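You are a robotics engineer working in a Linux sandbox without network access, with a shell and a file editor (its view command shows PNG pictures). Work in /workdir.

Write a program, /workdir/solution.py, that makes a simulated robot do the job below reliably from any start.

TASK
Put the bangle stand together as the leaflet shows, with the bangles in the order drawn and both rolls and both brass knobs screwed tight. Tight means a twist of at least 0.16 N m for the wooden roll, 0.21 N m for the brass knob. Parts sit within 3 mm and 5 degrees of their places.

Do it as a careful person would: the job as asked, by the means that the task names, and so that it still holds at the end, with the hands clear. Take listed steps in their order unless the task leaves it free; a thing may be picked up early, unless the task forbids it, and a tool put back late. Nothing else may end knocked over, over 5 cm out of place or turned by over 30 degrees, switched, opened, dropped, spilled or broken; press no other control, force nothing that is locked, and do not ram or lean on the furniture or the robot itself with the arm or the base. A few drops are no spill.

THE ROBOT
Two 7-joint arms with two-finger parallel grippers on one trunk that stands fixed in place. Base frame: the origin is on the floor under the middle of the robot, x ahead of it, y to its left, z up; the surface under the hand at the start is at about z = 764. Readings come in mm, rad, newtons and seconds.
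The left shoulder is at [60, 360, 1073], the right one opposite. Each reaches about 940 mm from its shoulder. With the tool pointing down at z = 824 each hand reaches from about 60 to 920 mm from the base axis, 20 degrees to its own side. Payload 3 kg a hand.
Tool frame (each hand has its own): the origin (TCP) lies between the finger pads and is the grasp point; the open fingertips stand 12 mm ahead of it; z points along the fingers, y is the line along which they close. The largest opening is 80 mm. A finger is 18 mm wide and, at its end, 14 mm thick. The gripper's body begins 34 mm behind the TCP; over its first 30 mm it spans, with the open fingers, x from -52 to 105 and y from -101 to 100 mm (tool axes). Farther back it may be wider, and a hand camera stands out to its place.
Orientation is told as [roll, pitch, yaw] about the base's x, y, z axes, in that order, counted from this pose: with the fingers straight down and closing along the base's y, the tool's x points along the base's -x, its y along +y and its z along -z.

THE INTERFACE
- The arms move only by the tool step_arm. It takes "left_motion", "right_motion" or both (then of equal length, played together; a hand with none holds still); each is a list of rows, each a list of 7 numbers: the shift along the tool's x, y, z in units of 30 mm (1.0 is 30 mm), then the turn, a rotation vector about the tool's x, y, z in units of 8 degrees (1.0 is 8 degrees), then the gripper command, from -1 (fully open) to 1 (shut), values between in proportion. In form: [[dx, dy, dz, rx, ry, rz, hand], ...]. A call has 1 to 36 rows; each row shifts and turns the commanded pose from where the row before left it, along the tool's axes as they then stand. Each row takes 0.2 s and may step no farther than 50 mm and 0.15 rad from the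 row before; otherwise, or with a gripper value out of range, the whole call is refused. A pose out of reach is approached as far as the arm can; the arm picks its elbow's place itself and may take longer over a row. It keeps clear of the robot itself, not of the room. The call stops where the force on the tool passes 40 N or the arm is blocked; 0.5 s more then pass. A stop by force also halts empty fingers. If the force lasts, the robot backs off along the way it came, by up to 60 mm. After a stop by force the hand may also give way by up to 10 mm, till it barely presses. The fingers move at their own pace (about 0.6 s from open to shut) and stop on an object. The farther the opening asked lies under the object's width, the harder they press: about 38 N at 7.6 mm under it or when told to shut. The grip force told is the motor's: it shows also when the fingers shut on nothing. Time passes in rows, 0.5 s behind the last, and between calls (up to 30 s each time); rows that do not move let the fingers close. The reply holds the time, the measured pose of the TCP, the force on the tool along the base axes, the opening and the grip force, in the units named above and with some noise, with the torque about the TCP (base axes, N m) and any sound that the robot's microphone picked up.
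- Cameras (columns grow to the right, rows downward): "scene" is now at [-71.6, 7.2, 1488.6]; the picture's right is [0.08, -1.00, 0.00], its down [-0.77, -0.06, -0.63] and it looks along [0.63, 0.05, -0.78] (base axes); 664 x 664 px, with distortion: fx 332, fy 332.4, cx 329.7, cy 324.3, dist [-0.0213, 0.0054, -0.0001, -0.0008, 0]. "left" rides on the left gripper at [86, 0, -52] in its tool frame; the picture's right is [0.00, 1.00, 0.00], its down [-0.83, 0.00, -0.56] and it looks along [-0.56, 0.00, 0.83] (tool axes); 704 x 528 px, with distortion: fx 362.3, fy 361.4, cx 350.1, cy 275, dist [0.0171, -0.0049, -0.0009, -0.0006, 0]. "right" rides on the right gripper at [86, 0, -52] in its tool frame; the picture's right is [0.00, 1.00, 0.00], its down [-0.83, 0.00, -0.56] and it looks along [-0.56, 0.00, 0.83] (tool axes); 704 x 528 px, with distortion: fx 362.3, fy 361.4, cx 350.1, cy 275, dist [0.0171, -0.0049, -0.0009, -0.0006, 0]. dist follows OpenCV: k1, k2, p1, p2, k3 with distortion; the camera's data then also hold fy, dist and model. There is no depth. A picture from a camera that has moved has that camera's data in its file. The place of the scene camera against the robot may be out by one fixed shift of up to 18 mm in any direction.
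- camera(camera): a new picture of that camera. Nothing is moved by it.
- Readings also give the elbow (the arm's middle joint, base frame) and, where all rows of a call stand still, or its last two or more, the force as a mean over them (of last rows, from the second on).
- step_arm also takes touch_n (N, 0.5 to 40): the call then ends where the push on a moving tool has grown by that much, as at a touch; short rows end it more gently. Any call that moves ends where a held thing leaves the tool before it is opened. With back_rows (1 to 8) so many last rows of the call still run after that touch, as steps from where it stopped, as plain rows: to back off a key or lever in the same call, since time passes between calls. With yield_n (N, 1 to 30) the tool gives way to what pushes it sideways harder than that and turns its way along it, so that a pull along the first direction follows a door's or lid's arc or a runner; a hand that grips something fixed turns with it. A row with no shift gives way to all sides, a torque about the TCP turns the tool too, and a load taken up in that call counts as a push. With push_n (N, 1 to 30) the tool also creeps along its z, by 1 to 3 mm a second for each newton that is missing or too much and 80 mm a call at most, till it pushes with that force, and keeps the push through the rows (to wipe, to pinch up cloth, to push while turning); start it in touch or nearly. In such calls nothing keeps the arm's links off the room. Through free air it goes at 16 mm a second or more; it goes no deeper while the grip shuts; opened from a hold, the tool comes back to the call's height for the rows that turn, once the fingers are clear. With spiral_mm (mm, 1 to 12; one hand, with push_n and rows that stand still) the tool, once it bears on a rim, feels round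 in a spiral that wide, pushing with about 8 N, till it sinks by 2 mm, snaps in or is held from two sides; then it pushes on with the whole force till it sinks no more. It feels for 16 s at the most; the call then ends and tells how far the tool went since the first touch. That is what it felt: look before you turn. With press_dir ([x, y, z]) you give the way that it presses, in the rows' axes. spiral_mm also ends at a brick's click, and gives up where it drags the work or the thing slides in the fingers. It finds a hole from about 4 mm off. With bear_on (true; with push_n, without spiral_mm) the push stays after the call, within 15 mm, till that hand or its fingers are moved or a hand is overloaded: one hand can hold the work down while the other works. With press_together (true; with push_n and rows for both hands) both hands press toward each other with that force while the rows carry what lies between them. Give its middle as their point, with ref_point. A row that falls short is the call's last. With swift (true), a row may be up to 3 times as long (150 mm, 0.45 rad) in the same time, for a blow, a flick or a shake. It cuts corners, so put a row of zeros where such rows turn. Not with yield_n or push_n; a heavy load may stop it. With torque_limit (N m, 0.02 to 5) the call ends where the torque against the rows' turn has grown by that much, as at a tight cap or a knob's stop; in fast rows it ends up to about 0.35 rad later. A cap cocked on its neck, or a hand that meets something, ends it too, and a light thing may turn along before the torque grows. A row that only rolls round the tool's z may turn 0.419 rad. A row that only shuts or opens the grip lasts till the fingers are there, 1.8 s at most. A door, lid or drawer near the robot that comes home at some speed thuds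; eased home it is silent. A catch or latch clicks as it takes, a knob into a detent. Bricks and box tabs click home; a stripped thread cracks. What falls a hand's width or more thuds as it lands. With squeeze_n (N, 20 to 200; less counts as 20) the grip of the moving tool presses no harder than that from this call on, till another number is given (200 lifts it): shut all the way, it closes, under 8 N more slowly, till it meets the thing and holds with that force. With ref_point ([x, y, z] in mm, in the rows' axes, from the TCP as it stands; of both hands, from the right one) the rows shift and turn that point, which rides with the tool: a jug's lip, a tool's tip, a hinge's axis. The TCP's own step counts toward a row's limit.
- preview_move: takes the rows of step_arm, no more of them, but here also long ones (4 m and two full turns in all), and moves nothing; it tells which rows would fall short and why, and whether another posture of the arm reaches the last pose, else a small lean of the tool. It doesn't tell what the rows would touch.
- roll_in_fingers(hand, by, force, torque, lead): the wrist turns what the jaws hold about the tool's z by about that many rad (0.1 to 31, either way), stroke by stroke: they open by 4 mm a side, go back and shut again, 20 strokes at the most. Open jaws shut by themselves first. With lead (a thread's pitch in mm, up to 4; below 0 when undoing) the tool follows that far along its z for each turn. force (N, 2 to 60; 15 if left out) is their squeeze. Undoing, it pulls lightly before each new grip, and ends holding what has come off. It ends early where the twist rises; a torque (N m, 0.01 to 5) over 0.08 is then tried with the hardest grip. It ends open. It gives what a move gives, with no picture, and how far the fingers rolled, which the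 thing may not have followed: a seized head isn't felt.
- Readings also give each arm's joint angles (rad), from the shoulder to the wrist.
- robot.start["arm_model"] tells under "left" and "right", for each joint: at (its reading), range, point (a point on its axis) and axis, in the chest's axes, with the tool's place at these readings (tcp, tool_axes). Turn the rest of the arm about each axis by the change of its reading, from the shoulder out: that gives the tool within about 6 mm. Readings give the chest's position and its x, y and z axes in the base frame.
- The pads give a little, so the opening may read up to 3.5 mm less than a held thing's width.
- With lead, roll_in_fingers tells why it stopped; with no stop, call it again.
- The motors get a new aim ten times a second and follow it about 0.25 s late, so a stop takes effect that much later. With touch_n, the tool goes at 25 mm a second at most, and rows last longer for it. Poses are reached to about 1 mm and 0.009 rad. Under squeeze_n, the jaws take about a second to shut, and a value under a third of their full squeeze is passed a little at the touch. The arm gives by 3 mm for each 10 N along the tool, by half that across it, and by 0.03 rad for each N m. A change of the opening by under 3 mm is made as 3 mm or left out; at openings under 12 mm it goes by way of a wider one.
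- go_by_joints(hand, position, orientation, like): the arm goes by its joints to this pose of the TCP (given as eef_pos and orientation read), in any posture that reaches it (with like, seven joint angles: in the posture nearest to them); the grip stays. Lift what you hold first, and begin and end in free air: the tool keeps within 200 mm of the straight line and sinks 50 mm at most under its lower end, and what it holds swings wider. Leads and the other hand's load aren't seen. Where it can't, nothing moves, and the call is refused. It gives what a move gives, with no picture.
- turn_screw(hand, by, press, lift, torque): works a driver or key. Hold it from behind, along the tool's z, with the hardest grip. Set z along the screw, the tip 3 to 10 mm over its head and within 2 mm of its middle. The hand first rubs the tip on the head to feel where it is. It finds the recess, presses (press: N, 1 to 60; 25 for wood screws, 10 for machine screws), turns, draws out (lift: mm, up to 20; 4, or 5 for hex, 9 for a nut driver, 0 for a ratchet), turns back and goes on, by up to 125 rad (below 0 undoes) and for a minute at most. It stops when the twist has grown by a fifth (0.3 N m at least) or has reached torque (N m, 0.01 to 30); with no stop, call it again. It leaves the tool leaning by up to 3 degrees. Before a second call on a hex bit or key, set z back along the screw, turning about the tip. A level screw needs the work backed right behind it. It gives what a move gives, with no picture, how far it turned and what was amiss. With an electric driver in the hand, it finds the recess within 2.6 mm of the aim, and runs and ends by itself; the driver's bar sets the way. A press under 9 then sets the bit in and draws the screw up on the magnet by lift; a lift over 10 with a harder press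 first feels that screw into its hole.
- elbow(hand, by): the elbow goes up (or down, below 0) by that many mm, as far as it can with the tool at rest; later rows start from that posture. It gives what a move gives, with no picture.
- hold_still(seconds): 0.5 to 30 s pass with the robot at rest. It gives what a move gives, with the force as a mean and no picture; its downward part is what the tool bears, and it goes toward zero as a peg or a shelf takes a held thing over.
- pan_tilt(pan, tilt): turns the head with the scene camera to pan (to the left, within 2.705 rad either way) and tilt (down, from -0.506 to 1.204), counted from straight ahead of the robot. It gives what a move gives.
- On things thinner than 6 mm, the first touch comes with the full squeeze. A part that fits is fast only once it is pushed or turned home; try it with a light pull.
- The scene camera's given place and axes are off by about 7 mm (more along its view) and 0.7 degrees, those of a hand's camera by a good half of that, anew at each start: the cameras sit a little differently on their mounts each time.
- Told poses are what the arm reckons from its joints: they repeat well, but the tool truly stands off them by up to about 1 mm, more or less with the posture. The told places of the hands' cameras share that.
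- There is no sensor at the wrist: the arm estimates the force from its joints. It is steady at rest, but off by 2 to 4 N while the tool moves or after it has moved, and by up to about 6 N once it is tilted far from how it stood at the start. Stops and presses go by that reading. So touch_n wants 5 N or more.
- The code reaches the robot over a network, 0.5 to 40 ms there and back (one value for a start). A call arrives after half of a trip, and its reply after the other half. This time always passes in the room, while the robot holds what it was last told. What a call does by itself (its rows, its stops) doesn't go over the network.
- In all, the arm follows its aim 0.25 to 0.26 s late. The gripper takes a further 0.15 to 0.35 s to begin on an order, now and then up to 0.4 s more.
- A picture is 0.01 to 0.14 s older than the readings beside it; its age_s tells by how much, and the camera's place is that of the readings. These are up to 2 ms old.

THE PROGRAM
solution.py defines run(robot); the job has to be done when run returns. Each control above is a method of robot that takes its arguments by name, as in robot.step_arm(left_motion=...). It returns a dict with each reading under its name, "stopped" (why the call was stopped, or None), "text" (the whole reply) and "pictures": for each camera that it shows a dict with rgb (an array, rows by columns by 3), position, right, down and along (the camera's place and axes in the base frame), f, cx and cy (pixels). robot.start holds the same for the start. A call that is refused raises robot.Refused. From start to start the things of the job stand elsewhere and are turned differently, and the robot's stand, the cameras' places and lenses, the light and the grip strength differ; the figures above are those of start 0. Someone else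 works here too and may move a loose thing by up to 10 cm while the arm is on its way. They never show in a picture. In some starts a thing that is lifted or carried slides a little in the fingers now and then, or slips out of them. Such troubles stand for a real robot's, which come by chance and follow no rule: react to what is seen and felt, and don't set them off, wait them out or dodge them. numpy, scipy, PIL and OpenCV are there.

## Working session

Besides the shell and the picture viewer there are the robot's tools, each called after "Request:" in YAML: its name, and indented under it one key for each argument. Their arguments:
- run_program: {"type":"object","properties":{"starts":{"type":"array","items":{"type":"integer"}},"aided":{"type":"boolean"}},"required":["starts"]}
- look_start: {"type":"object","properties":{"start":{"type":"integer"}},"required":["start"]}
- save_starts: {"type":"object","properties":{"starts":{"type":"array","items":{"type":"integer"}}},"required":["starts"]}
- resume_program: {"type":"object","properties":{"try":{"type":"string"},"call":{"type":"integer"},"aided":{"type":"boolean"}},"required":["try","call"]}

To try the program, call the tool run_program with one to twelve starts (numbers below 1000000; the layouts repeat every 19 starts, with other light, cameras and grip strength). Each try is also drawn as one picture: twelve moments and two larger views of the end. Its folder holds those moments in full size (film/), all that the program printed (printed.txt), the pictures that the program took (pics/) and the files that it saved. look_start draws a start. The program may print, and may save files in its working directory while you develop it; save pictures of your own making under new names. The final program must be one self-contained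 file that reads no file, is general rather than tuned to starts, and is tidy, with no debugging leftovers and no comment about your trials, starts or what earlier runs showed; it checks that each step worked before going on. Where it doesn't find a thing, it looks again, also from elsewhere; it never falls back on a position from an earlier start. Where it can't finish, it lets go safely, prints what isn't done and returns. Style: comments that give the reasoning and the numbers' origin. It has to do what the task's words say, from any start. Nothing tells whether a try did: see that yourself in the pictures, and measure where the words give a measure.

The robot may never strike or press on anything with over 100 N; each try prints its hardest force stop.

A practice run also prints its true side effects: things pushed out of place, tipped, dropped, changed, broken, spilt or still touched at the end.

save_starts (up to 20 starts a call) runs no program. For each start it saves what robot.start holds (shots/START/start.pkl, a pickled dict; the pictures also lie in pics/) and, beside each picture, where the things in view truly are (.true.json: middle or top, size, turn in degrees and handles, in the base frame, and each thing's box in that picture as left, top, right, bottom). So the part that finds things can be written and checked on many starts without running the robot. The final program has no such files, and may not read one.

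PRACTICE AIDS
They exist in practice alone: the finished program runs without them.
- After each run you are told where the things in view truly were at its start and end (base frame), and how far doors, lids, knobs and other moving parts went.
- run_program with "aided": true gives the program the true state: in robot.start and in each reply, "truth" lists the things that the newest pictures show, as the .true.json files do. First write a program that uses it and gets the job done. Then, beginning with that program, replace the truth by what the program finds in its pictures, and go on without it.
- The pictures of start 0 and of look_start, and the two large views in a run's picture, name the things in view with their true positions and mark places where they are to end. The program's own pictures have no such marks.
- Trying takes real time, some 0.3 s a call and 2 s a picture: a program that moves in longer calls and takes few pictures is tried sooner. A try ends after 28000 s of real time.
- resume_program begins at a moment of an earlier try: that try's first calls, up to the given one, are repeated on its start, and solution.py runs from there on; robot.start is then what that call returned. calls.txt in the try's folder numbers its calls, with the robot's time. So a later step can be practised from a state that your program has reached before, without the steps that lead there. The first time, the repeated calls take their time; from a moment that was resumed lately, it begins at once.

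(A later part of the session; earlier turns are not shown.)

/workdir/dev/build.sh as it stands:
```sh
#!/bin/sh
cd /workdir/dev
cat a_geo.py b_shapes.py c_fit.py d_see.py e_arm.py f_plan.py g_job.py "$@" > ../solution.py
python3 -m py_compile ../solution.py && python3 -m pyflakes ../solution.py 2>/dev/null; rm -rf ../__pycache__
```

Request:
run_program:
  starts: [190,191,192,193,194,195,196,197,198,199,200,201]
  aided: true

```text
start 190: the program ran to its end; ended at 29 s after 20 calls; force stops 0; side effects: none; picture: runs/015_start190/film.png
truly, at the start (base frame, mm): bangle stand base middle [595.0, 70.0, 789.0], turned -90.0 degrees; top bar middle [715.0, 70.0, 779.0], turned -90.0 degrees; red bangle middle [610.0, -110.0, 780.0], turned -90.0 degrees; yellow bangle middle [520.0, 345.0, 780.0], turned -90.0 degrees; green bangle middle [559.0, -221.0, 780.0], turned -29.0 degrees; blue bangle middle [610.0, 250.0, 780.0], turned -90.0 degrees; white bangle middle [444.0, -228.0, 777.0], turned 134.0 degrees; purple bangle middle [615.0, 345.0, 780.0], turned -90.0 degrees; wooden roll middle [726.0, 260.0, 794.0], turned 176.0 degrees; wooden roll middle [750.0, -106.0, 794.0], turned -174.0 degrees; brass knob middle [705.0, 320.0, 783.0], turned -90.0 degrees; brass knob middle [705.0, -180.0, 783.0], turned -90.0 degrees; right tool box catch middle [688.0, -577.0, 896.0], turned to 0.0 degrees (shut 0.0, open 100.0); rubber mallet middle [710.0, -400.0, 793.0], turned 6.0 degrees; bangle stand kit board middle [630.0, 70.0, 768.0], turned -90.0 degrees
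truly, at the end (base frame, mm): bangle stand base middle [595.0, 70.0, 789.0], turned -90.0 degrees; top bar middle [715.0, 70.0, 779.0], turned -90.0 degrees; red bangle middle [610.0, -110.0, 780.0], turned -90.0 degrees; yellow bangle middle [520.0, 345.0, 780.0], turned -90.0 degrees; green bangle middle [559.0, -221.0, 780.0], turned -29.0 degrees; blue bangle middle [610.0, 250.0, 780.0], turned -90.0 degrees; white bangle middle [444.0, -228.0, 777.0], turned 134.0 degrees; purple bangle middle [615.0, 345.0, 780.0], turned -90.0 degrees; wooden roll middle [726.0, 260.0, 794.0], turned 176.0 degrees; wooden roll middle [750.0, -106.0, 794.0], turned -174.0 degrees; brass knob middle [705.0, 320.0, 783.0], turned -90.0 degrees; brass knob middle [705.0, -180.0, 783.0], turned -90.0 degrees; yellow t-shirt middle [426.0, -578.0, 775.0], its own corners (two of the hem, then the upper outer ends) [[536.0, -550.0, 777.0], [535.0, -625.0, 772.0], [456.0, -644.0, 773.0], [456.0, -514.0, 775.0]], the middle of its top edge [538.0, -573.0, 773.0], 29% lying open; right tool box catch middle [688.0, -577.0, 896.0], turned to 0.0 degrees (shut 0.0, open 100.0)
truly, parts that move: right tool box catch turns from 0 (shut) to 100 (open) degrees: 0 at the start, 0 to 0 on the way, 0 at the end

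start 191: the program ran to its end; ended at 32 s after 20 calls; force stops 0; side effects: none; picture: runs/015_start191/film.png
truly, at the start (base frame, mm): bangle stand base middle [545.0, 20.0, 789.0], turned -90.0 degrees; top bar middle [679.0, -1.0, 779.0], turned 47.0 degrees; red bangle middle [560.0, -160.0, 780.0], turned -90.0 degrees; yellow bangle middle [470.0, 295.0, 780.0], turned -90.0 degrees; green bangle middle [516.0, -301.0, 780.0], turned 142.0 degrees; blue bangle middle [560.0, 200.0, 780.0], turned -90.0 degrees; white bangle middle [430.0, -197.0, 780.0], turned 76.0 degrees; purple bangle middle [565.0, 295.0, 780.0], turned -90.0 degrees; wooden roll middle [672.0, 156.0, 794.0], turned -130.0 degrees; wooden roll middle [721.0, -176.0, 794.0], turned -62.0 degrees; brass knob middle [655.0, 270.0, 783.0], turned -90.0 degrees; brass knob middle [655.0, -230.0, 783.0], turned -90.0 degrees; rubber mallet middle [660.0, -450.0, 793.0], turned 6.0 degrees; bangle stand kit board middle [580.0, 20.0, 768.0], turned -90.0 degrees; tape measure middle [920.0, -175.0, 797.0], turned -60.0 degrees; bangle stand leaflet middle [864.0, 108.0, 897.0], turned -90.0 degrees
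truly, at the end (base frame, mm): bangle stand base middle [545.0, 20.0, 789.0], turned -90.0 degrees; top bar middle [679.0, -1.0, 779.0], turned 47.0 degrees; red bangle middle [560.0, -160.0, 780.0], turned -90.0 degrees; yellow bangle middle [470.0, 295.0, 780.0], turned -90.0 degrees; green bangle middle [516.0, -301.0, 780.0], turned 142.0 degrees; blue bangle middle [560.0, 200.0, 780.0], turned -90.0 degrees; white bangle middle [430.0, -197.0, 780.0], turned 76.0 degrees; purple bangle middle [565.0, 295.0, 780.0], turned -90.0 degrees; wooden roll middle [672.0, 156.0, 794.0], turned -130.0 degrees; wooden roll middle [721.0, -176.0, 794.0], turned -62.0 degrees; brass knob middle [655.0, 270.0, 783.0], turned -90.0 degrees; brass knob middle [655.0, -230.0, 783.0], turned -90.0 degrees; yellow t-shirt middle [376.0, -628.0, 775.0], its own corners (two of the hem, then the upper outer ends) [[486.0, -600.0, 777.0], [485.0, -675.0, 772.0], [406.0, -694.0, 773.0], [406.0, -564.0, 775.0]], the middle of its top edge [488.0, -623.0, 773.0], 29% lying open; right tool box catch middle [638.0, -627.0, 896.0], turned to 0.0 degrees (shut 0.0, open 100.0)
truly, parts that move: spray bottle trigger turns from 0 (shut) to 20 (open) degrees: -0 at the start, -0 to -0 on the way, -0 at the end; right tool box catch turns from 0 (shut) to 100 (open) degrees: 0 at the start, 0 to 0 on the way, 0 at the end

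start 192: the program ran to its end; ended at 32 s after 20 calls; force stops 0; side effects: none; picture: runs/015_start192/film.png
truly, at the start (base frame, mm): bangle stand base middle [595.0, -30.0, 789.0], turned -90.0 degrees; top bar middle [719.0, -66.0, 779.0], turned -105.0 degrees; red bangle middle [610.0, -210.0, 780.0], turned -90.0 degrees; yellow bangle middle [520.0, 245.0, 780.0], turned -90.0 degrees; green bangle middle [469.0, -352.0, 780.0], turned 70.0 degrees; blue bangle middle [610.0, 150.0, 780.0], turned -90.0 degrees; white bangle middle [445.0, -175.0, 777.0], turned -88.0 degrees; purple bangle middle [615.0, 245.0, 780.0], turned -90.0 degrees; wooden roll middle [772.0, 74.0, 794.0], turned 157.0 degrees; wooden roll middle [765.0, -249.0, 794.0], turned 133.0 degrees; brass knob middle [705.0, 220.0, 783.0], turned -90.0 degrees; brass knob middle [705.0, -280.0, 783.0], turned -90.0 degrees; right tool box catch middle [688.0, -677.0, 896.0], turned to 0.0 degrees (shut 0.0, open 100.0); rubber mallet middle [710.0, -500.0, 793.0], turned 6.0 degrees; bangle stand kit board middle [630.0, -30.0, 768.0], turned -90.0 degrees
truly, at the end (base frame, mm): bangle stand base middle [595.0, -30.0, 789.0], turned -90.0 degrees; top bar middle [719.0, -66.0, 779.0], turned -105.0 degrees; red bangle middle [610.0, -210.0, 780.0], turned -90.0 degrees; yellow bangle middle [520.0, 245.0, 780.0], turned -90.0 degrees; green bangle middle [469.0, -352.0, 780.0], turned 70.0 degrees; blue bangle middle [610.0, 150.0, 780.0], turned -90.0 degrees; white bangle middle [445.0, -175.0, 777.0], turned -88.0 degrees; purple bangle middle [615.0, 245.0, 780.0], turned -90.0 degrees; wooden roll middle [772.0, 74.0, 794.0], turned 157.0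 degrees; wooden roll middle [765.0, -249.0, 794.0], turned 133.0 degrees; brass knob middle [705.0, 220.0, 783.0], turned -90.0 degrees; brass knob middle [705.0, -280.0, 783.0], turned -90.0 degrees; yellow t-shirt middle [426.0, -678.0, 775.0], its own corners (two of the hem, then the upper outer ends) [[536.0, -650.0, 777.0], [535.0, -725.0, 772.0], [456.0, -744.0, 773.0], [455.0, -614.0, 775.0]], the middle of its top edge [538.0, -673.0, 773.0], 29% lying open; right tool box catch middle [688.0, -677.0, 896.0], turned to 0.0 degrees (shut 0.0, open 100.0)
truly, parts that move: right tool box catch turns from 0 (shut) to 100 (open) degrees: 0 at the start, 0 to 0 on the way, 0 at the end

start 193: the program ran to its end; ended at 31 s after 20 calls; force stops 0; side effects: none; picture: runs/015_start193/film.png
truly, at the start (base frame, mm): bangle stand base middle [545.0, 20.0, 789.0], turned -90.0 degrees; top bar middle [693.0, -10.0, 779.0], turned 71.0 degrees; red bangle middle [560.0, -160.0, 780.0], turned -90.0 degrees; yellow bangle middle [470.0, 295.0, 780.0], turned -90.0 degrees; green bangle middle [414.0, -331.0, 780.0], turned 75.0 degrees; blue bangle middle [560.0, 200.0, 780.0], turned -90.0 degrees; white bangle middle [414.0, -176.0, 780.0], turned -11.0 degrees; purple bangle middle [565.0, 295.0, 780.0], turned -90.0 degrees; wooden roll middle [727.0, 236.0, 794.0], turned -61.0 degrees; wooden roll middle [655.0, -145.0, 817.0], turned -90.0 degrees; brass knob middle [655.0, 270.0, 783.0], turned -90.0 degrees; brass knob middle [655.0, -230.0, 783.0], turned -90.0 degrees; bangle stand kit board middle [580.0, 20.0, 768.0], turned -90.0 degrees; bangle stand leaflet middle [892.0, 131.0, 897.0], turned -91.0 degrees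; blue cloth middle [800.0, 495.0, 776.0], its own corners [[755.0, 543.0, 767.0], [751.0, 534.0, 773.0], [735.0, 524.0, 773.0], [753.0, 542.0, 785.0]], 29% lying open; rubber mallet middle [660.0, -450.0, 793.0], turned 6.0 degrees
truly, at the end (base frame, mm): bangle stand base middle [545.0, 20.0, 789.0], turned -90.0 degrees; top bar middle [693.0, -10.0, 779.0], turned 71.0 degrees; red bangle middle [560.0, -160.0, 780.0], turned -90.0 degrees; yellow bangle middle [470.0, 295.0, 780.0], turned -90.0 degrees; green bangle middle [414.0, -331.0, 780.0], turned 75.0 degrees; blue bangle middle [560.0, 200.0, 780.0], turned -90.0 degrees; white bangle middle [414.0, -176.0, 780.0], turned -11.0 degrees; purple bangle middle [565.0, 295.0, 780.0], turned -90.0 degrees; wooden roll middle [727.0, 236.0, 794.0], turned -61.0 degrees; wooden roll middle [655.0, -145.0, 817.0], turned -90.0 degrees; brass knob middle [655.0, 270.0, 783.0], turned -90.0 degrees; brass knob middle [655.0, -230.0, 783.0], turned -90.0 degrees; yellow t-shirt middle [376.0, -628.0, 775.0], its own corners (two of the hem, then the upper outer ends) [[486.0, -600.0, 777.0], [485.0, -675.0, 772.0], [406.0, -694.0, 773.0], [406.0, -564.0, 775.0]], the middle of its top edge [488.0, -623.0, 773.0], 29% lying open; right tool box catch middle [638.0, -627.0, 896.0], turned to 0.0 degrees (shut 0.0, open 100.0)
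truly, parts that move: right tool box catch turns from 0 (shut) to 100 (open) degrees: 0 at the start, 0 to 0 on the way, 0 at the end

start 194: the program ran to its end; ended at 33 s after 20 calls; force stops 0; side effects: none; picture: runs/015_start194/film.png
truly, at the start (base frame, mm): bangle stand base middle [545.0, -30.0, 789.0], turned -90.0 degrees; top bar middle [707.0, -109.0, 779.0], turned -112.0 degrees; red bangle middle [560.0, -210.0, 780.0], turned -90.0 degrees; yellow bangle middle [470.0, 245.0, 780.0], turned -90.0 degrees; green bangle middle [476.0, -364.0, 780.0], turned 41.0 degrees; blue bangle middle [560.0, 150.0, 780.0], turned -90.0 degrees; white bangle middle [361.0, -217.0, 771.0], turned 96.0 degrees; purple bangle middle [565.0, 245.0, 780.0], turned -90.0 degrees; wooden roll middle [730.0, 175.0, 794.0], turned 146.0 degrees; wooden roll middle [739.0, -254.0, 794.0], turned -118.0 degrees; brass knob middle [655.0, 220.0, 783.0], turned -90.0 degrees; brass knob middle [655.0, -280.0, 783.0], turned -90.0 degrees; bangle stand kit board middle [580.0, -30.0, 768.0], turned -90.0 degrees; bangle stand leaflet middle [874.0, 52.0, 897.0], turned -89.0 degrees
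truly, at the end (base frame, mm): bangle stand base middle [545.0, -30.0, 789.0], turned -90.0 degrees; top bar middle [707.0, -109.0, 779.0], turned -112.0 degrees; red bangle middle [560.0, -210.0, 780.0], turned -90.0 degrees; yellow bangle middle [470.0, 245.0, 780.0], turned -90.0 degrees; green bangle middle [476.0, -364.0, 780.0], turned 41.0 degrees; blue bangle middle [560.0, 150.0, 780.0], turned -90.0 degrees; white bangle middle [361.0, -217.0, 771.0], turned 96.0 degrees; purple bangle middle [565.0, 245.0, 780.0], turned -90.0 degrees; wooden roll middle [730.0, 175.0, 794.0], turned 146.0 degrees; wooden roll middle [739.0, -254.0, 794.0], turned -118.0 degrees; brass knob middle [655.0, 220.0, 783.0], turned -90.0 degrees; brass knob middle [655.0, -280.0, 783.0], turned -90.0 degrees; yellow t-shirt middle [377.0, -677.0, 775.0], its own corners (two of the hem, then the upper outer ends) [[486.0, -650.0, 777.0], [485.0, -725.0, 772.0], [406.0, -744.0, 773.0], [406.0, -614.0, 775.0]], the middle of its top edge [488.0, -673.0, 773.0], 29% lying open
truly, parts that move: right tool box catch turns from 0 (shut) to 100 (open) degrees: 0 at the start, 0 to 0 on the way, 0 at the end

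start 195: the program ran to its end; ended at 30 s after 20 calls; force stops 0; side effects: none; picture: runs/015_start195/film.png
truly, at the start (base frame, mm): bangle stand base middle [645.0, 20.0, 789.0], turned -90.0 degrees; top bar middle [783.0, 12.0, 779.0], turned -90.0 degrees; red bangle middle [660.0, -160.0, 780.0], turned -90.0 degrees; yellow bangle middle [570.0, 295.0, 780.0], turned -90.0 degrees; green bangle middle [460.0, -208.0, 771.0], turned -6.0 degrees; blue bangle middle [660.0, 200.0, 780.0], turned -90.0 degrees; white bangle middle [586.0, -280.0, 780.0], turned 133.0 degrees; purple bangle middle [665.0, 295.0, 780.0], turned -90.0 degrees; wooden roll middle [820.0, 157.0, 794.0], turned -30.0 degrees; wooden roll middle [921.0, -121.0, 785.0], turned -131.0 degrees; brass knob middle [755.0, 270.0, 783.0], turned -90.0 degrees; brass knob middle [755.0, -230.0, 783.0], turned -90.0 degrees
truly, at the end (base frame, mm): bangle stand base middle [645.0, 20.0, 789.0], turned -90.0 degrees; top bar middle [783.0, 12.0, 779.0], turned -90.0 degrees; red bangle middle [660.0, -160.0, 780.0], turned -90.0 degrees; yellow bangle middle [570.0, 295.0, 780.0], turned -90.0 degrees; green bangle middle [460.0, -208.0, 771.0], turned -6.0 degrees; blue bangle middle [660.0, 200.0, 780.0], turned -90.0 degrees; white bangle middle [586.0, -280.0, 780.0], turned 133.0 degrees; purple bangle middle [665.0, 295.0, 780.0], turned -90.0 degrees; wooden roll middle [820.0, 157.0, 794.0], turned -30.0 degrees; wooden roll middle [921.0, -121.0, 785.0], turned -131.0 degrees; brass knob middle [755.0, 270.0, 783.0], turned -90.0 degrees; brass knob middle [755.0, -230.0, 783.0], turned -90.0 degrees; yellow t-shirt middle [476.0, -628.0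, 775.0], its own corners (two of the hem, then the upper outer ends) [[586.0, -600.0, 777.0], [585.0, -675.0, 772.0], [506.0, -694.0, 773.0], [506.0, -564.0, 775.0]], the middle of its top edge [588.0, -623.0, 773.0], 29% lying open

start 196: the program ran to its end; ended at 33 s after 21 calls; force stops 0; side effects: none; picture: runs/015_start196/film.png
truly, at the start (base frame, mm): bangle stand base middle [595.0, 20.0, 789.0], turned -90.0 degrees; top bar middle [785.0, 204.0, 779.0], turned 84.0 degrees; red bangle middle [610.0, -160.0, 780.0], turned -90.0 degrees; yellow bangle middle [520.0, 295.0, 780.0], turned -90.0 degrees; green bangle middle [559.0, -267.0, 780.0], turned 111.0 degrees; blue bangle middle [610.0, 200.0, 780.0], turned -90.0 degrees; white bangle middle [493.0, -142.0, 780.0], turned 100.0 degrees; purple bangle middle [615.0, 295.0, 780.0], turned -90.0 degrees; wooden roll middle [774.0, 26.0, 794.0], turned -41.0 degrees; wooden roll middle [693.0, -5.0, 794.0], turned 116.0 degrees; brass knob middle [705.0, 270.0, 783.0], turned -90.0 degrees; brass knob middle [705.0, -230.0, 783.0], turned -90.0 degrees; bangle stand kit board middle [630.0, 20.0, 768.0], turned -90.0 degrees; rubber mallet middle [710.0, -450.0, 793.0], turned 6.0 degrees
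truly, at the end (base frame, mm): bangle stand base middle [595.0, 20.0, 789.0], turned -90.0 degrees; top bar middle [785.0, 204.0, 779.0], turned 84.0 degrees; red bangle middle [610.0, -160.0, 780.0], turned -90.0 degrees; yellow bangle middle [520.0, 295.0, 780.0], turned -90.0 degrees; green bangle middle [559.0, -267.0, 780.0], turned 111.0 degrees; blue bangle middle [610.0, 200.0, 780.0], turned -90.0 degrees; white bangle middle [493.0, -142.0, 780.0], turned 100.0 degrees; purple bangle middle [615.0, 295.0, 780.0], turned -90.0 degrees; wooden roll middle [774.0, 26.0, 794.0], turned -41.0 degrees; wooden roll middle [693.0, -5.0, 794.0], turned 116.0 degrees; brass knob middle [705.0, 270.0, 783.0], turned -90.0 degrees; brass knob middle [705.0, -230.0, 783.0], turned -90.0 degrees; yellow t-shirt middle [426.0, -628.0, 775.0], its own corners (two of the hem, then the upper outer ends) [[536.0, -600.0, 777.0], [535.0, -675.0, 772.0], [456.0, -694.0, 773.0], [456.0, -564.0, 775.0]], the middle of its top edge [538.0, -623.0, 773.0], 29% lying open; right tool box catch middle [688.0, -627.0, 896.0], turned to 0.0 degrees (shut 0.0, open 100.0)
truly, parts that move: right tool box catch turns from 0 (shut) to 100 (open) degrees: 0 at the start, 0 to 0 on the way, 0 at the end

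start 197: the program ran to its end; ended at 33 s after 21 calls; force stops 0; side effects: none; picture: runs/015_start197/film.png
truly, at the start (base frame, mm): bangle stand base middle [594.0, -72.0, 789.0], turned -89.0 degrees; top bar middle [738.0, -104.0, 779.0], turned 49.0 degrees; red bangle middle [613.0, -252.0, 780.0], turned -89.0 degrees; yellow bangle middle [512.0, 201.0, 780.0], turned -89.0 degrees; green bangle middle [530.0, -379.0, 780.0], turned -168.0 degrees; blue bangle middle [605.0, 108.0, 780.0], turned -89.0 degrees; white bangle middle [484.0, -250.0, 780.0], turned -103.0 degrees; purple bangle middle [607.0, 203.0, 780.0], turned -89.0 degrees; wooden roll middle [709.0, 49.0, 794.0], turned -141.0 degrees; wooden roll middle [769.0, -259.0, 794.0], turned -13.0 degrees; brass knob middle [698.0, 180.0, 783.0], turned -89.0 degrees; brass knob middle [709.0, -320.0, 783.0], turned -89.0 degrees; bangle stand kit board middle [629.0, -72.0, 768.0], turned -89.0 degrees; rubber mallet middle [710.0, -550.0, 793.0], turned 6.0 degrees; right tool box catch middle [688.0, -727.0, 896.0], turned to 0.0 degrees (shut 0.0, open 100.0)
truly, at the end (base frame, mm): bangle stand base middle [594.0, -72.0, 789.0], turned -89.0 degrees; top bar middle [738.0, -104.0, 779.0], turned 49.0 degrees; red bangle middle [613.0, -252.0, 780.0], turned -89.0 degrees; yellow bangle middle [512.0, 201.0, 780.0], turned -89.0 degrees; green bangle middle [530.0, -379.0, 780.0], turned -168.0 degrees; blue bangle middle [605.0, 108.0, 780.0], turned -89.0 degrees; white bangle middle [484.0, -250.0, 780.0], turned -103.0 degrees; purple bangle middle [607.0, 203.0, 780.0], turned -89.0 degrees; wooden roll middle [709.0, 49.0, 794.0], turned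 -141.0 degrees; wooden roll middle [769.0, -259.0, 794.0], turned -13.0 degrees; brass knob middle [698.0, 180.0, 783.0], turned -89.0 degrees; brass knob middle [709.0, -320.0, 783.0], turned -89.0 degrees; yellow t-shirt middle [427.0, -727.0, 775.0], its own corners (two of the hem, then the upper outer ends) [[536.0, -700.0, 777.0], [535.0, -775.0, 772.0], [456.0, -794.0, 773.0], [456.0, -664.0, 775.0]], the middle of its top edge [538.0, -723.0, 773.0], 29% lying open
truly, parts that move: right tool box catch turns from 0 (shut) to 100 (open) degrees: 0 at the start, 0 to 0 on the way, 0 at the end

start 198: the program ran to its end; ended at 32 s after 20 calls; force stops 0; side effects: none; picture: runs/015_start198/film.png
truly, at the start (base frame, mm): bangle stand base middle [695.0, -80.0, 789.0], turned -90.0 degrees; top bar middle [866.0, -82.0, 779.0], turned 75.0 degrees; red bangle middle [710.0, -260.0, 780.0], turned -90.0 degrees; yellow bangle middle [620.0, 195.0, 780.0], turned -90.0 degrees; green bangle middle [542.0, -370.0, 777.0], turned 1.0 degrees; blue bangle middle [710.0, 100.0, 780.0], turned -90.0 degrees; white bangle middle [505.0, -282.0, 771.0], turned 94.0 degrees; purple bangle middle [715.0, 195.0, 780.0], turned -90.0 degrees; wooden roll middle [805.0, 104.0, 794.0], turned -149.0 degrees; wooden roll middle [872.0, -223.0, 794.0], turned -161.0 degrees; brass knob middle [805.0, 170.0, 783.0], turned -90.0 degrees; brass knob middle [805.0, -330.0, 783.0], turned -90.0 degrees; bangle stand kit board middle [730.0, -80.0, 768.0], turned -90.0 degrees
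truly, at the end (base frame, mm): bangle stand base middle [695.0, -80.0, 789.0], turned -90.0 degrees; top bar middle [866.0, -82.0, 779.0], turned 75.0 degrees; red bangle middle [710.0, -260.0, 780.0], turned -90.0 degrees; yellow bangle middle [620.0, 195.0, 780.0], turned -90.0 degrees; green bangle middle [542.0, -370.0, 777.0], turned 1.0 degrees; blue bangle middle [710.0, 100.0, 780.0], turned -90.0 degrees; white bangle middle [505.0, -282.0, 771.0], turned 94.0 degrees; purple bangle middle [715.0, 195.0, 780.0], turned -90.0 degrees; wooden roll middle [805.0, 104.0, 794.0], turned -149.0 degrees; wooden roll middle [872.0, -223.0, 794.0], turned -161.0 degrees; brass knob middle [805.0, 170.0, 783.0], turned -90.0 degrees; brass knob middle [805.0, -330.0, 783.0], turned -90.0 degrees; yellow t-shirt middle [526.0, -728.0, 775.0], its own corners (two of the hem, then the upper outer ends) [[636.0, -700.0, 777.0], [635.0, -775.0, 772.0], [556.0, -794.0, 773.0], [555.0, -664.0, 775.0]], the middle of its top edge [638.0, -723.0, 773.0], 29% lying open

start 199: the program ran to its end; ended at 33 s after 21 calls; force stops 0; side effects: none; picture: runs/015_start199/film.png
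truly, at the start (base frame, mm): bangle stand base middle [645.0, 20.0, 789.0], turned -90.0 degrees; top bar middle [765.0, 20.0, 779.0], turned -90.0 degrees; red bangle middle [660.0, -160.0, 780.0], turned -90.0 degrees; yellow bangle middle [570.0, 295.0, 780.0], turned -90.0 degrees; green bangle middle [439.0, -153.0, 771.0], turned -161.0 degrees; blue bangle middle [660.0, 200.0, 780.0], turned -90.0 degrees; white bangle middle [505.0, -275.0, 779.0], turned -93.0 degrees; purple bangle middle [665.0, 295.0, 780.0], turned -90.0 degrees; wooden roll middle [826.0, 184.0, 794.0], turned 74.0 degrees; wooden roll middle [826.0, -21.0, 794.0], turned -106.0 degrees; brass knob middle [755.0, 270.0, 783.0], turned -90.0 degrees; brass knob middle [755.0, -230.0, 783.0], turned -90.0 degrees; bangle stand kit board middle [680.0, 20.0, 768.0], turned -90.0 degrees
truly, at the end (base frame, mm): bangle stand base middle [645.0, 20.0, 789.0], turned -90.0 degrees; top bar middle [765.0, 20.0, 779.0], turned -90.0 degrees; red bangle middle [660.0, -160.0, 780.0], turned -90.0 degrees; yellow bangle middle [570.0, 295.0, 780.0], turned -90.0 degrees; green bangle middle [439.0, -153.0, 771.0], turned -161.0 degrees; blue bangle middle [660.0, 200.0, 780.0], turned -90.0 degrees; white bangle middle [505.0, -275.0, 779.0], turned -93.0 degrees; purple bangle middle [665.0, 295.0, 780.0], turned -90.0 degrees; wooden roll middle [826.0, 184.0, 794.0], turned 74.0 degrees; wooden roll middle [826.0, -21.0, 794.0], turned -106.0 degrees; brass knob middle [755.0, 270.0, 783.0], turned -90.0 degrees; brass knob middle [755.0, -230.0, 783.0], turned -90.0 degrees; yellow t-shirt middle [476.0, -628.0, 775.0], its own corners (two of the hem, then the upper outer ends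) [[586.0, -600.0, 777.0], [585.0, -675.0, 772.0], [506.0, -694.0, 773.0], [506.0, -564.0, 775.0]], the middle of its top edge [588.0, -623.0, 773.0], 29% lying open

start 200: the program ran to its end; ended at 30 s after 20 calls; force stops 0; side effects: none; picture: runs/015_start200/film.png
truly, at the start (base frame, mm): bangle stand base middle [693.0, -26.0, 789.0], turned -89.0 degrees; top bar middle [813.0, -23.0, 779.0], turned -89.0 degrees; red bangle middle [712.0, -206.0, 780.0], turned -89.0 degrees; yellow bangle middle [612.0, 247.0, 780.0], turned -89.0 degrees; green bangle middle [593.0, -345.0, 780.0], turned 53.0 degrees; blue bangle middle [704.0, 154.0, 780.0], turned -89.0 degrees; white bangle middle [585.0, -188.0, 780.0], turned -69.0 degrees; purple bangle middle [707.0, 249.0, 780.0], turned -89.0 degrees; wooden roll middle [872.0, 16.0, 794.0], turned 146.0 degrees; wooden roll middle [795.0, 152.0, 794.0], turned 152.0 degrees; brass knob middle [797.0, 226.0, 783.0], turned -89.0 degrees; brass knob middle [809.0, -274.0, 783.0], turned -89.0 degrees; bangle stand kit board middle [728.0, -26.0, 768.0], turned -89.0 degrees
truly, at the end (base frame, mm): bangle stand base middle [693.0, -26.0, 789.0], turned -89.0 degrees; top bar middle [813.0, -23.0, 779.0], turned -89.0 degrees; red bangle middle [712.0, -206.0, 780.0], turned -89.0 degrees; yellow bangle middle [612.0, 247.0, 780.0], turned -89.0 degrees; green bangle middle [593.0, -345.0, 780.0], turned 53.0 degrees; blue bangle middle [704.0, 154.0, 780.0], turned -89.0 degrees; white bangle middle [585.0, -188.0, 780.0], turned -69.0 degrees; purple bangle middle [707.0, 249.0, 780.0], turned -89.0 degrees; wooden roll middle [872.0, 16.0, 794.0], turned 146.0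 degrees; wooden roll middle [795.0, 152.0, 794.0], turned 152.0 degrees; brass knob middle [797.0, 226.0, 783.0], turned -89.0 degrees; brass knob middle [809.0, -274.0, 783.0], turned -89.0 degrees; yellow t-shirt middle [526.0, -678.0, 775.0], its own corners (two of the hem, then the upper outer ends) [[636.0, -650.0, 777.0], [635.0, -725.0, 772.0], [556.0, -744.0, 773.0], [555.0, -614.0, 775.0]], the middle of its top edge [638.0, -673.0, 773.0], 29% lying open

start 201: the program ran to its end; ended at 31 s after 20 calls; force stops 0; side effects: none; picture: runs/015_start201/film.png
truly, at the start (base frame, mm): bangle stand base middle [692.0, -28.0, 789.0], turned -89.0 degrees; top bar middle [812.0, -26.0, 779.0], turned -89.0 degrees; red bangle middle [711.0, -208.0, 780.0], turned -89.0 degrees; yellow bangle middle [611.0, 245.0, 780.0], turned -89.0 degrees; green bangle middle [538.0, -177.0, 776.0], turned 87.0 degrees; blue bangle middle [703.0, 152.0, 780.0], turned -89.0 degrees; white bangle middle [544.0, -286.0, 777.0], turned -78.0 degrees; purple bangle middle [706.0, 247.0, 780.0], turned -89.0 degrees; wooden roll middle [880.0, 109.0, 794.0], turned -33.0 degrees; wooden roll middle [845.0, -188.0, 794.0], turned -122.0 degrees; brass knob middle [797.0, 224.0, 783.0], turned -89.0 degrees; brass knob middle [808.0, -276.0, 783.0], turned -89.0 degrees; bangle stand kit board middle [727.0, -28.0, 768.0], turned -89.0 degrees
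truly, at the end (base frame, mm): bangle stand base middle [692.0, -28.0, 789.0], turned -89.0 degrees; top bar middle [812.0, -26.0, 779.0], turned -89.0 degrees; red bangle middle [711.0, -208.0, 780.0], turned -89.0 degrees; yellow bangle middle [611.0, 245.0, 780.0], turned -89.0 degrees; green bangle middle [538.0, -177.0, 776.0], turned 87.0 degrees; blue bangle middle [703.0, 152.0, 780.0], turned -89.0 degrees; white bangle middle [544.0, -286.0, 777.0], turned -78.0 degrees; purple bangle middle [706.0, 247.0, 780.0], turned -89.0 degrees; wooden roll middle [880.0, 109.0, 794.0], turned -33.0 degrees; wooden roll middle [845.0, -188.0, 794.0], turned -122.0 degrees; brass knob middle [797.0, 224.0, 783.0], turned -89.0 degrees; brass knob middle [808.0, -276.0, 783.0], turned -89.0 degrees; yellow t-shirt middle [526.0, -678.0, 775.0], its own corners (two of the hem, then the upper outer ends) [[636.0, -650.0, 777.0], [635.0, -725.0, 772.0], [556.0, -744.0, 773.0], [555.0, -614.0, 775.0]], the middle of its top edge [638.0, -673.0, 773.0], 29% lying open
```

```bash
cd /workdir/runs; ls | tail -14; tail -5 /workdir/solution.py | cut -c1-120; for d in 015_*; do echo $d $(grep SURVEY $d/log.txt | cut -c1-60); done
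```

```text
013_start26
014_start26
015_start190
015_start191
015_start192
015_start193
015_start194
015_start195
015_start196
015_start197
015_start198
015_start199
015_start200
015_start201
    except Exception: log(traceback.format_exc()); raise
    log('END',f"real {time.time()-STATE['t0']:.0f}")
def run(robot):
    j=STATE['job']=Job(Spy(robot)); j.survey(); r=j.room
    pickle.dump(dict(board=r.board.frame,leaflet=r.leaflet and r.leaflet.frame,base=r.base.frame,loose=[(p.kind,p.name,p
015_start190 [20 28] SURVEY True real 186 leaflet [920.0, 189.0, 897.0] L
015_start191 [20 32] SURVEY True real 224 leaflet [836.0, 107.0, 897.0] L
015_start192 [20 32] SURVEY True real 242 leaflet [918.0, 88.0, 899.0] L1
015_start193 [20 31] SURVEY True real 231 leaflet [864.0, 130.0, 897.0] L
015_start194 [20 33] SURVEY True real 240 leaflet [846.0, 51.0, 897.0] L0
015_start195 [20 30] SURVEY True real 210 leaflet [957.0, 131.0, 898.0] L
015_start196 [21 33] SURVEY True real 241 leaflet [922.0, 150.0, 899.0] L
015_start197 [21 33] SURVEY True real 223 leaflet [903.0, 19.0, 899.0] L1
015_start198 [20 32] SURVEY True real 203 leaflet [1013.0, -5.0, 899.0] L
015_start199 [21 33] SURVEY True real 226 leaflet [943.0, 97.0, 898.0] L1
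015_start200 [20 30] SURVEY True real 234 leaflet [1017.0, 89.0, 898.0] L
015_start201 [20 31] SURVEY True real 226 leaflet [1033.0, 89.0, 898.0] L
```

```bash
cd /workdir; ls; cat build.sh; wc -l dev/*.py solution.py; tail -30 solution.py
```

```text
dev
pics
runs
shots
solution.py
start0
v
   171 dev/a_geo.py
    79 dev/b_shapes.py
   216 dev/c_fit.py
    29 dev/cal1.py
    29 dev/cal2.py
     7 dev/cam.py
   244 dev/d_see.py
    32 dev/dims.py
    27 dev/dims2.py
   188 dev/e_arm.py
     9 dev/ed.py
    18 dev/ex1.py
    29 dev/ex2.py
    15 dev/ex3.py
    27 dev/ex4.py
    74 dev/ex5.py
    51 dev/ex6.py
    36 dev/ex7.py
    34 dev/ex8.py
   179 dev/f_plan.py
   609 dev/g_job.py
    17 dev/lay.py
    61 dev/lib0.py
    51 dev/lib1.py
    15 dev/mont.py
    38 dev/off.py
    13 dev/rv.py
    13 dev/sq.py
    11 dev/t1.py
    11 dev/t10.py
    12 dev/t11.py
    10 dev/t12.py
    20 dev/t13.py
    59 dev/t14.py
    25 dev/t15.py
     8 dev/t2.py
    18 dev/t3.py
    24 dev/t4.py
    12 dev/t5.py
    22 dev/t6.py
    20 dev/t7.py
    26 dev/t8.py
    11 dev/t9.py
     3 dev/y_survey.py
   102 dev/z_dev.py
  1791 solution.py
  4496 total
    for t in T:
        if t['name'].endswith(' bangle') and t['centre'][2]>795 and rs:
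            r=min(rs,key=lambda r:np.linalg.norm(np.subtract(r['centre'],t['centre']))); out.append(f"{t['name'][:3]}{np.subtract(t['centre'],r['centre'])[:2].astype(int).tolist()}"+f"t{t['tilt']}"*bool(t['tilt']))
    return ' '.join(out).replace('.0','').replace(', ',',')
wrap(Job,'pinch',after=lambda r,j,*a:log(' PINCHED',stand_truth()))
wrap(Job,'twist',after=lambda r,j,a,k,z:log(' TWIST',f'{r:.2f} zero {z}'))
def resume(j):
    d,n,k,lim=open('/workdir/dev/resume.txt').read().split(); r=j.room; STATE['limit']=int(lim)
    for i in range(1,int(n)+1):
        e=pickle.load(open(f'/workdir/runs/{d}/v{i:03}.pkl','rb')); j.arms[e['hand']=='right'].mount=inverse(e['tool'])@e['camera']
    r.board_hue,r.clutter=e['hue'],e['clutter']; r.board,r.leaflet,r.base=[Part(x,e[x]) for x in('board','leaflet','base')]
    for l in('built','loose'):
        for kk,nn,f in e[l]:
            p=Part(kk,f); p.name=nn; getattr(r,l).append(p)
    for a in j.arms: a.opening=round(a.gap)
    st=steps_of_leaflet(); u,_,vt=np.linalg.svd(r.base.frame[:3,:3]); r.base.frame[:3,:3]=u@vt; j.home=r.base.frame
    for p,s in zip(r.built,st): p.frame=r.base.frame@s.seat
    if len(r.built)>int(k): r.pending=r.built[-1]
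    do,afresh=Job.do,Job.start_afresh; skip=[(s.name,s.where) for s in st[:int(k)]]
    Job.do=lambda j,s:None if (s.name,s.where) in skip else STATE.__setitem__('go',1) or do(j,s)
    Job.start_afresh=lambda j,s:afresh(j,s) if STATE.get('go') else None
def run(robot):
    j=STATE['job']=Job(Spy(robot))
    if robot.start['time_s']>1: resume(j)
    try: j.run()
    except Exception: log(traceback.format_exc()); raise
    log('END',f"real {time.time()-STATE['t0']:.0f}")
def run(robot):
    j=STATE['job']=Job(Spy(robot)); j.survey(); r=j.room
    pickle.dump(dict(board=r.board.frame,leaflet=r.leaflet and r.leaflet.frame,base=r.base.frame,loose=[(p.kind,p.name,p.frame) for p in r.loose],clutter=r.clutter,hue=r.board_hue),open('room.pk','wb'))cat: build.sh: No such file or directory
```

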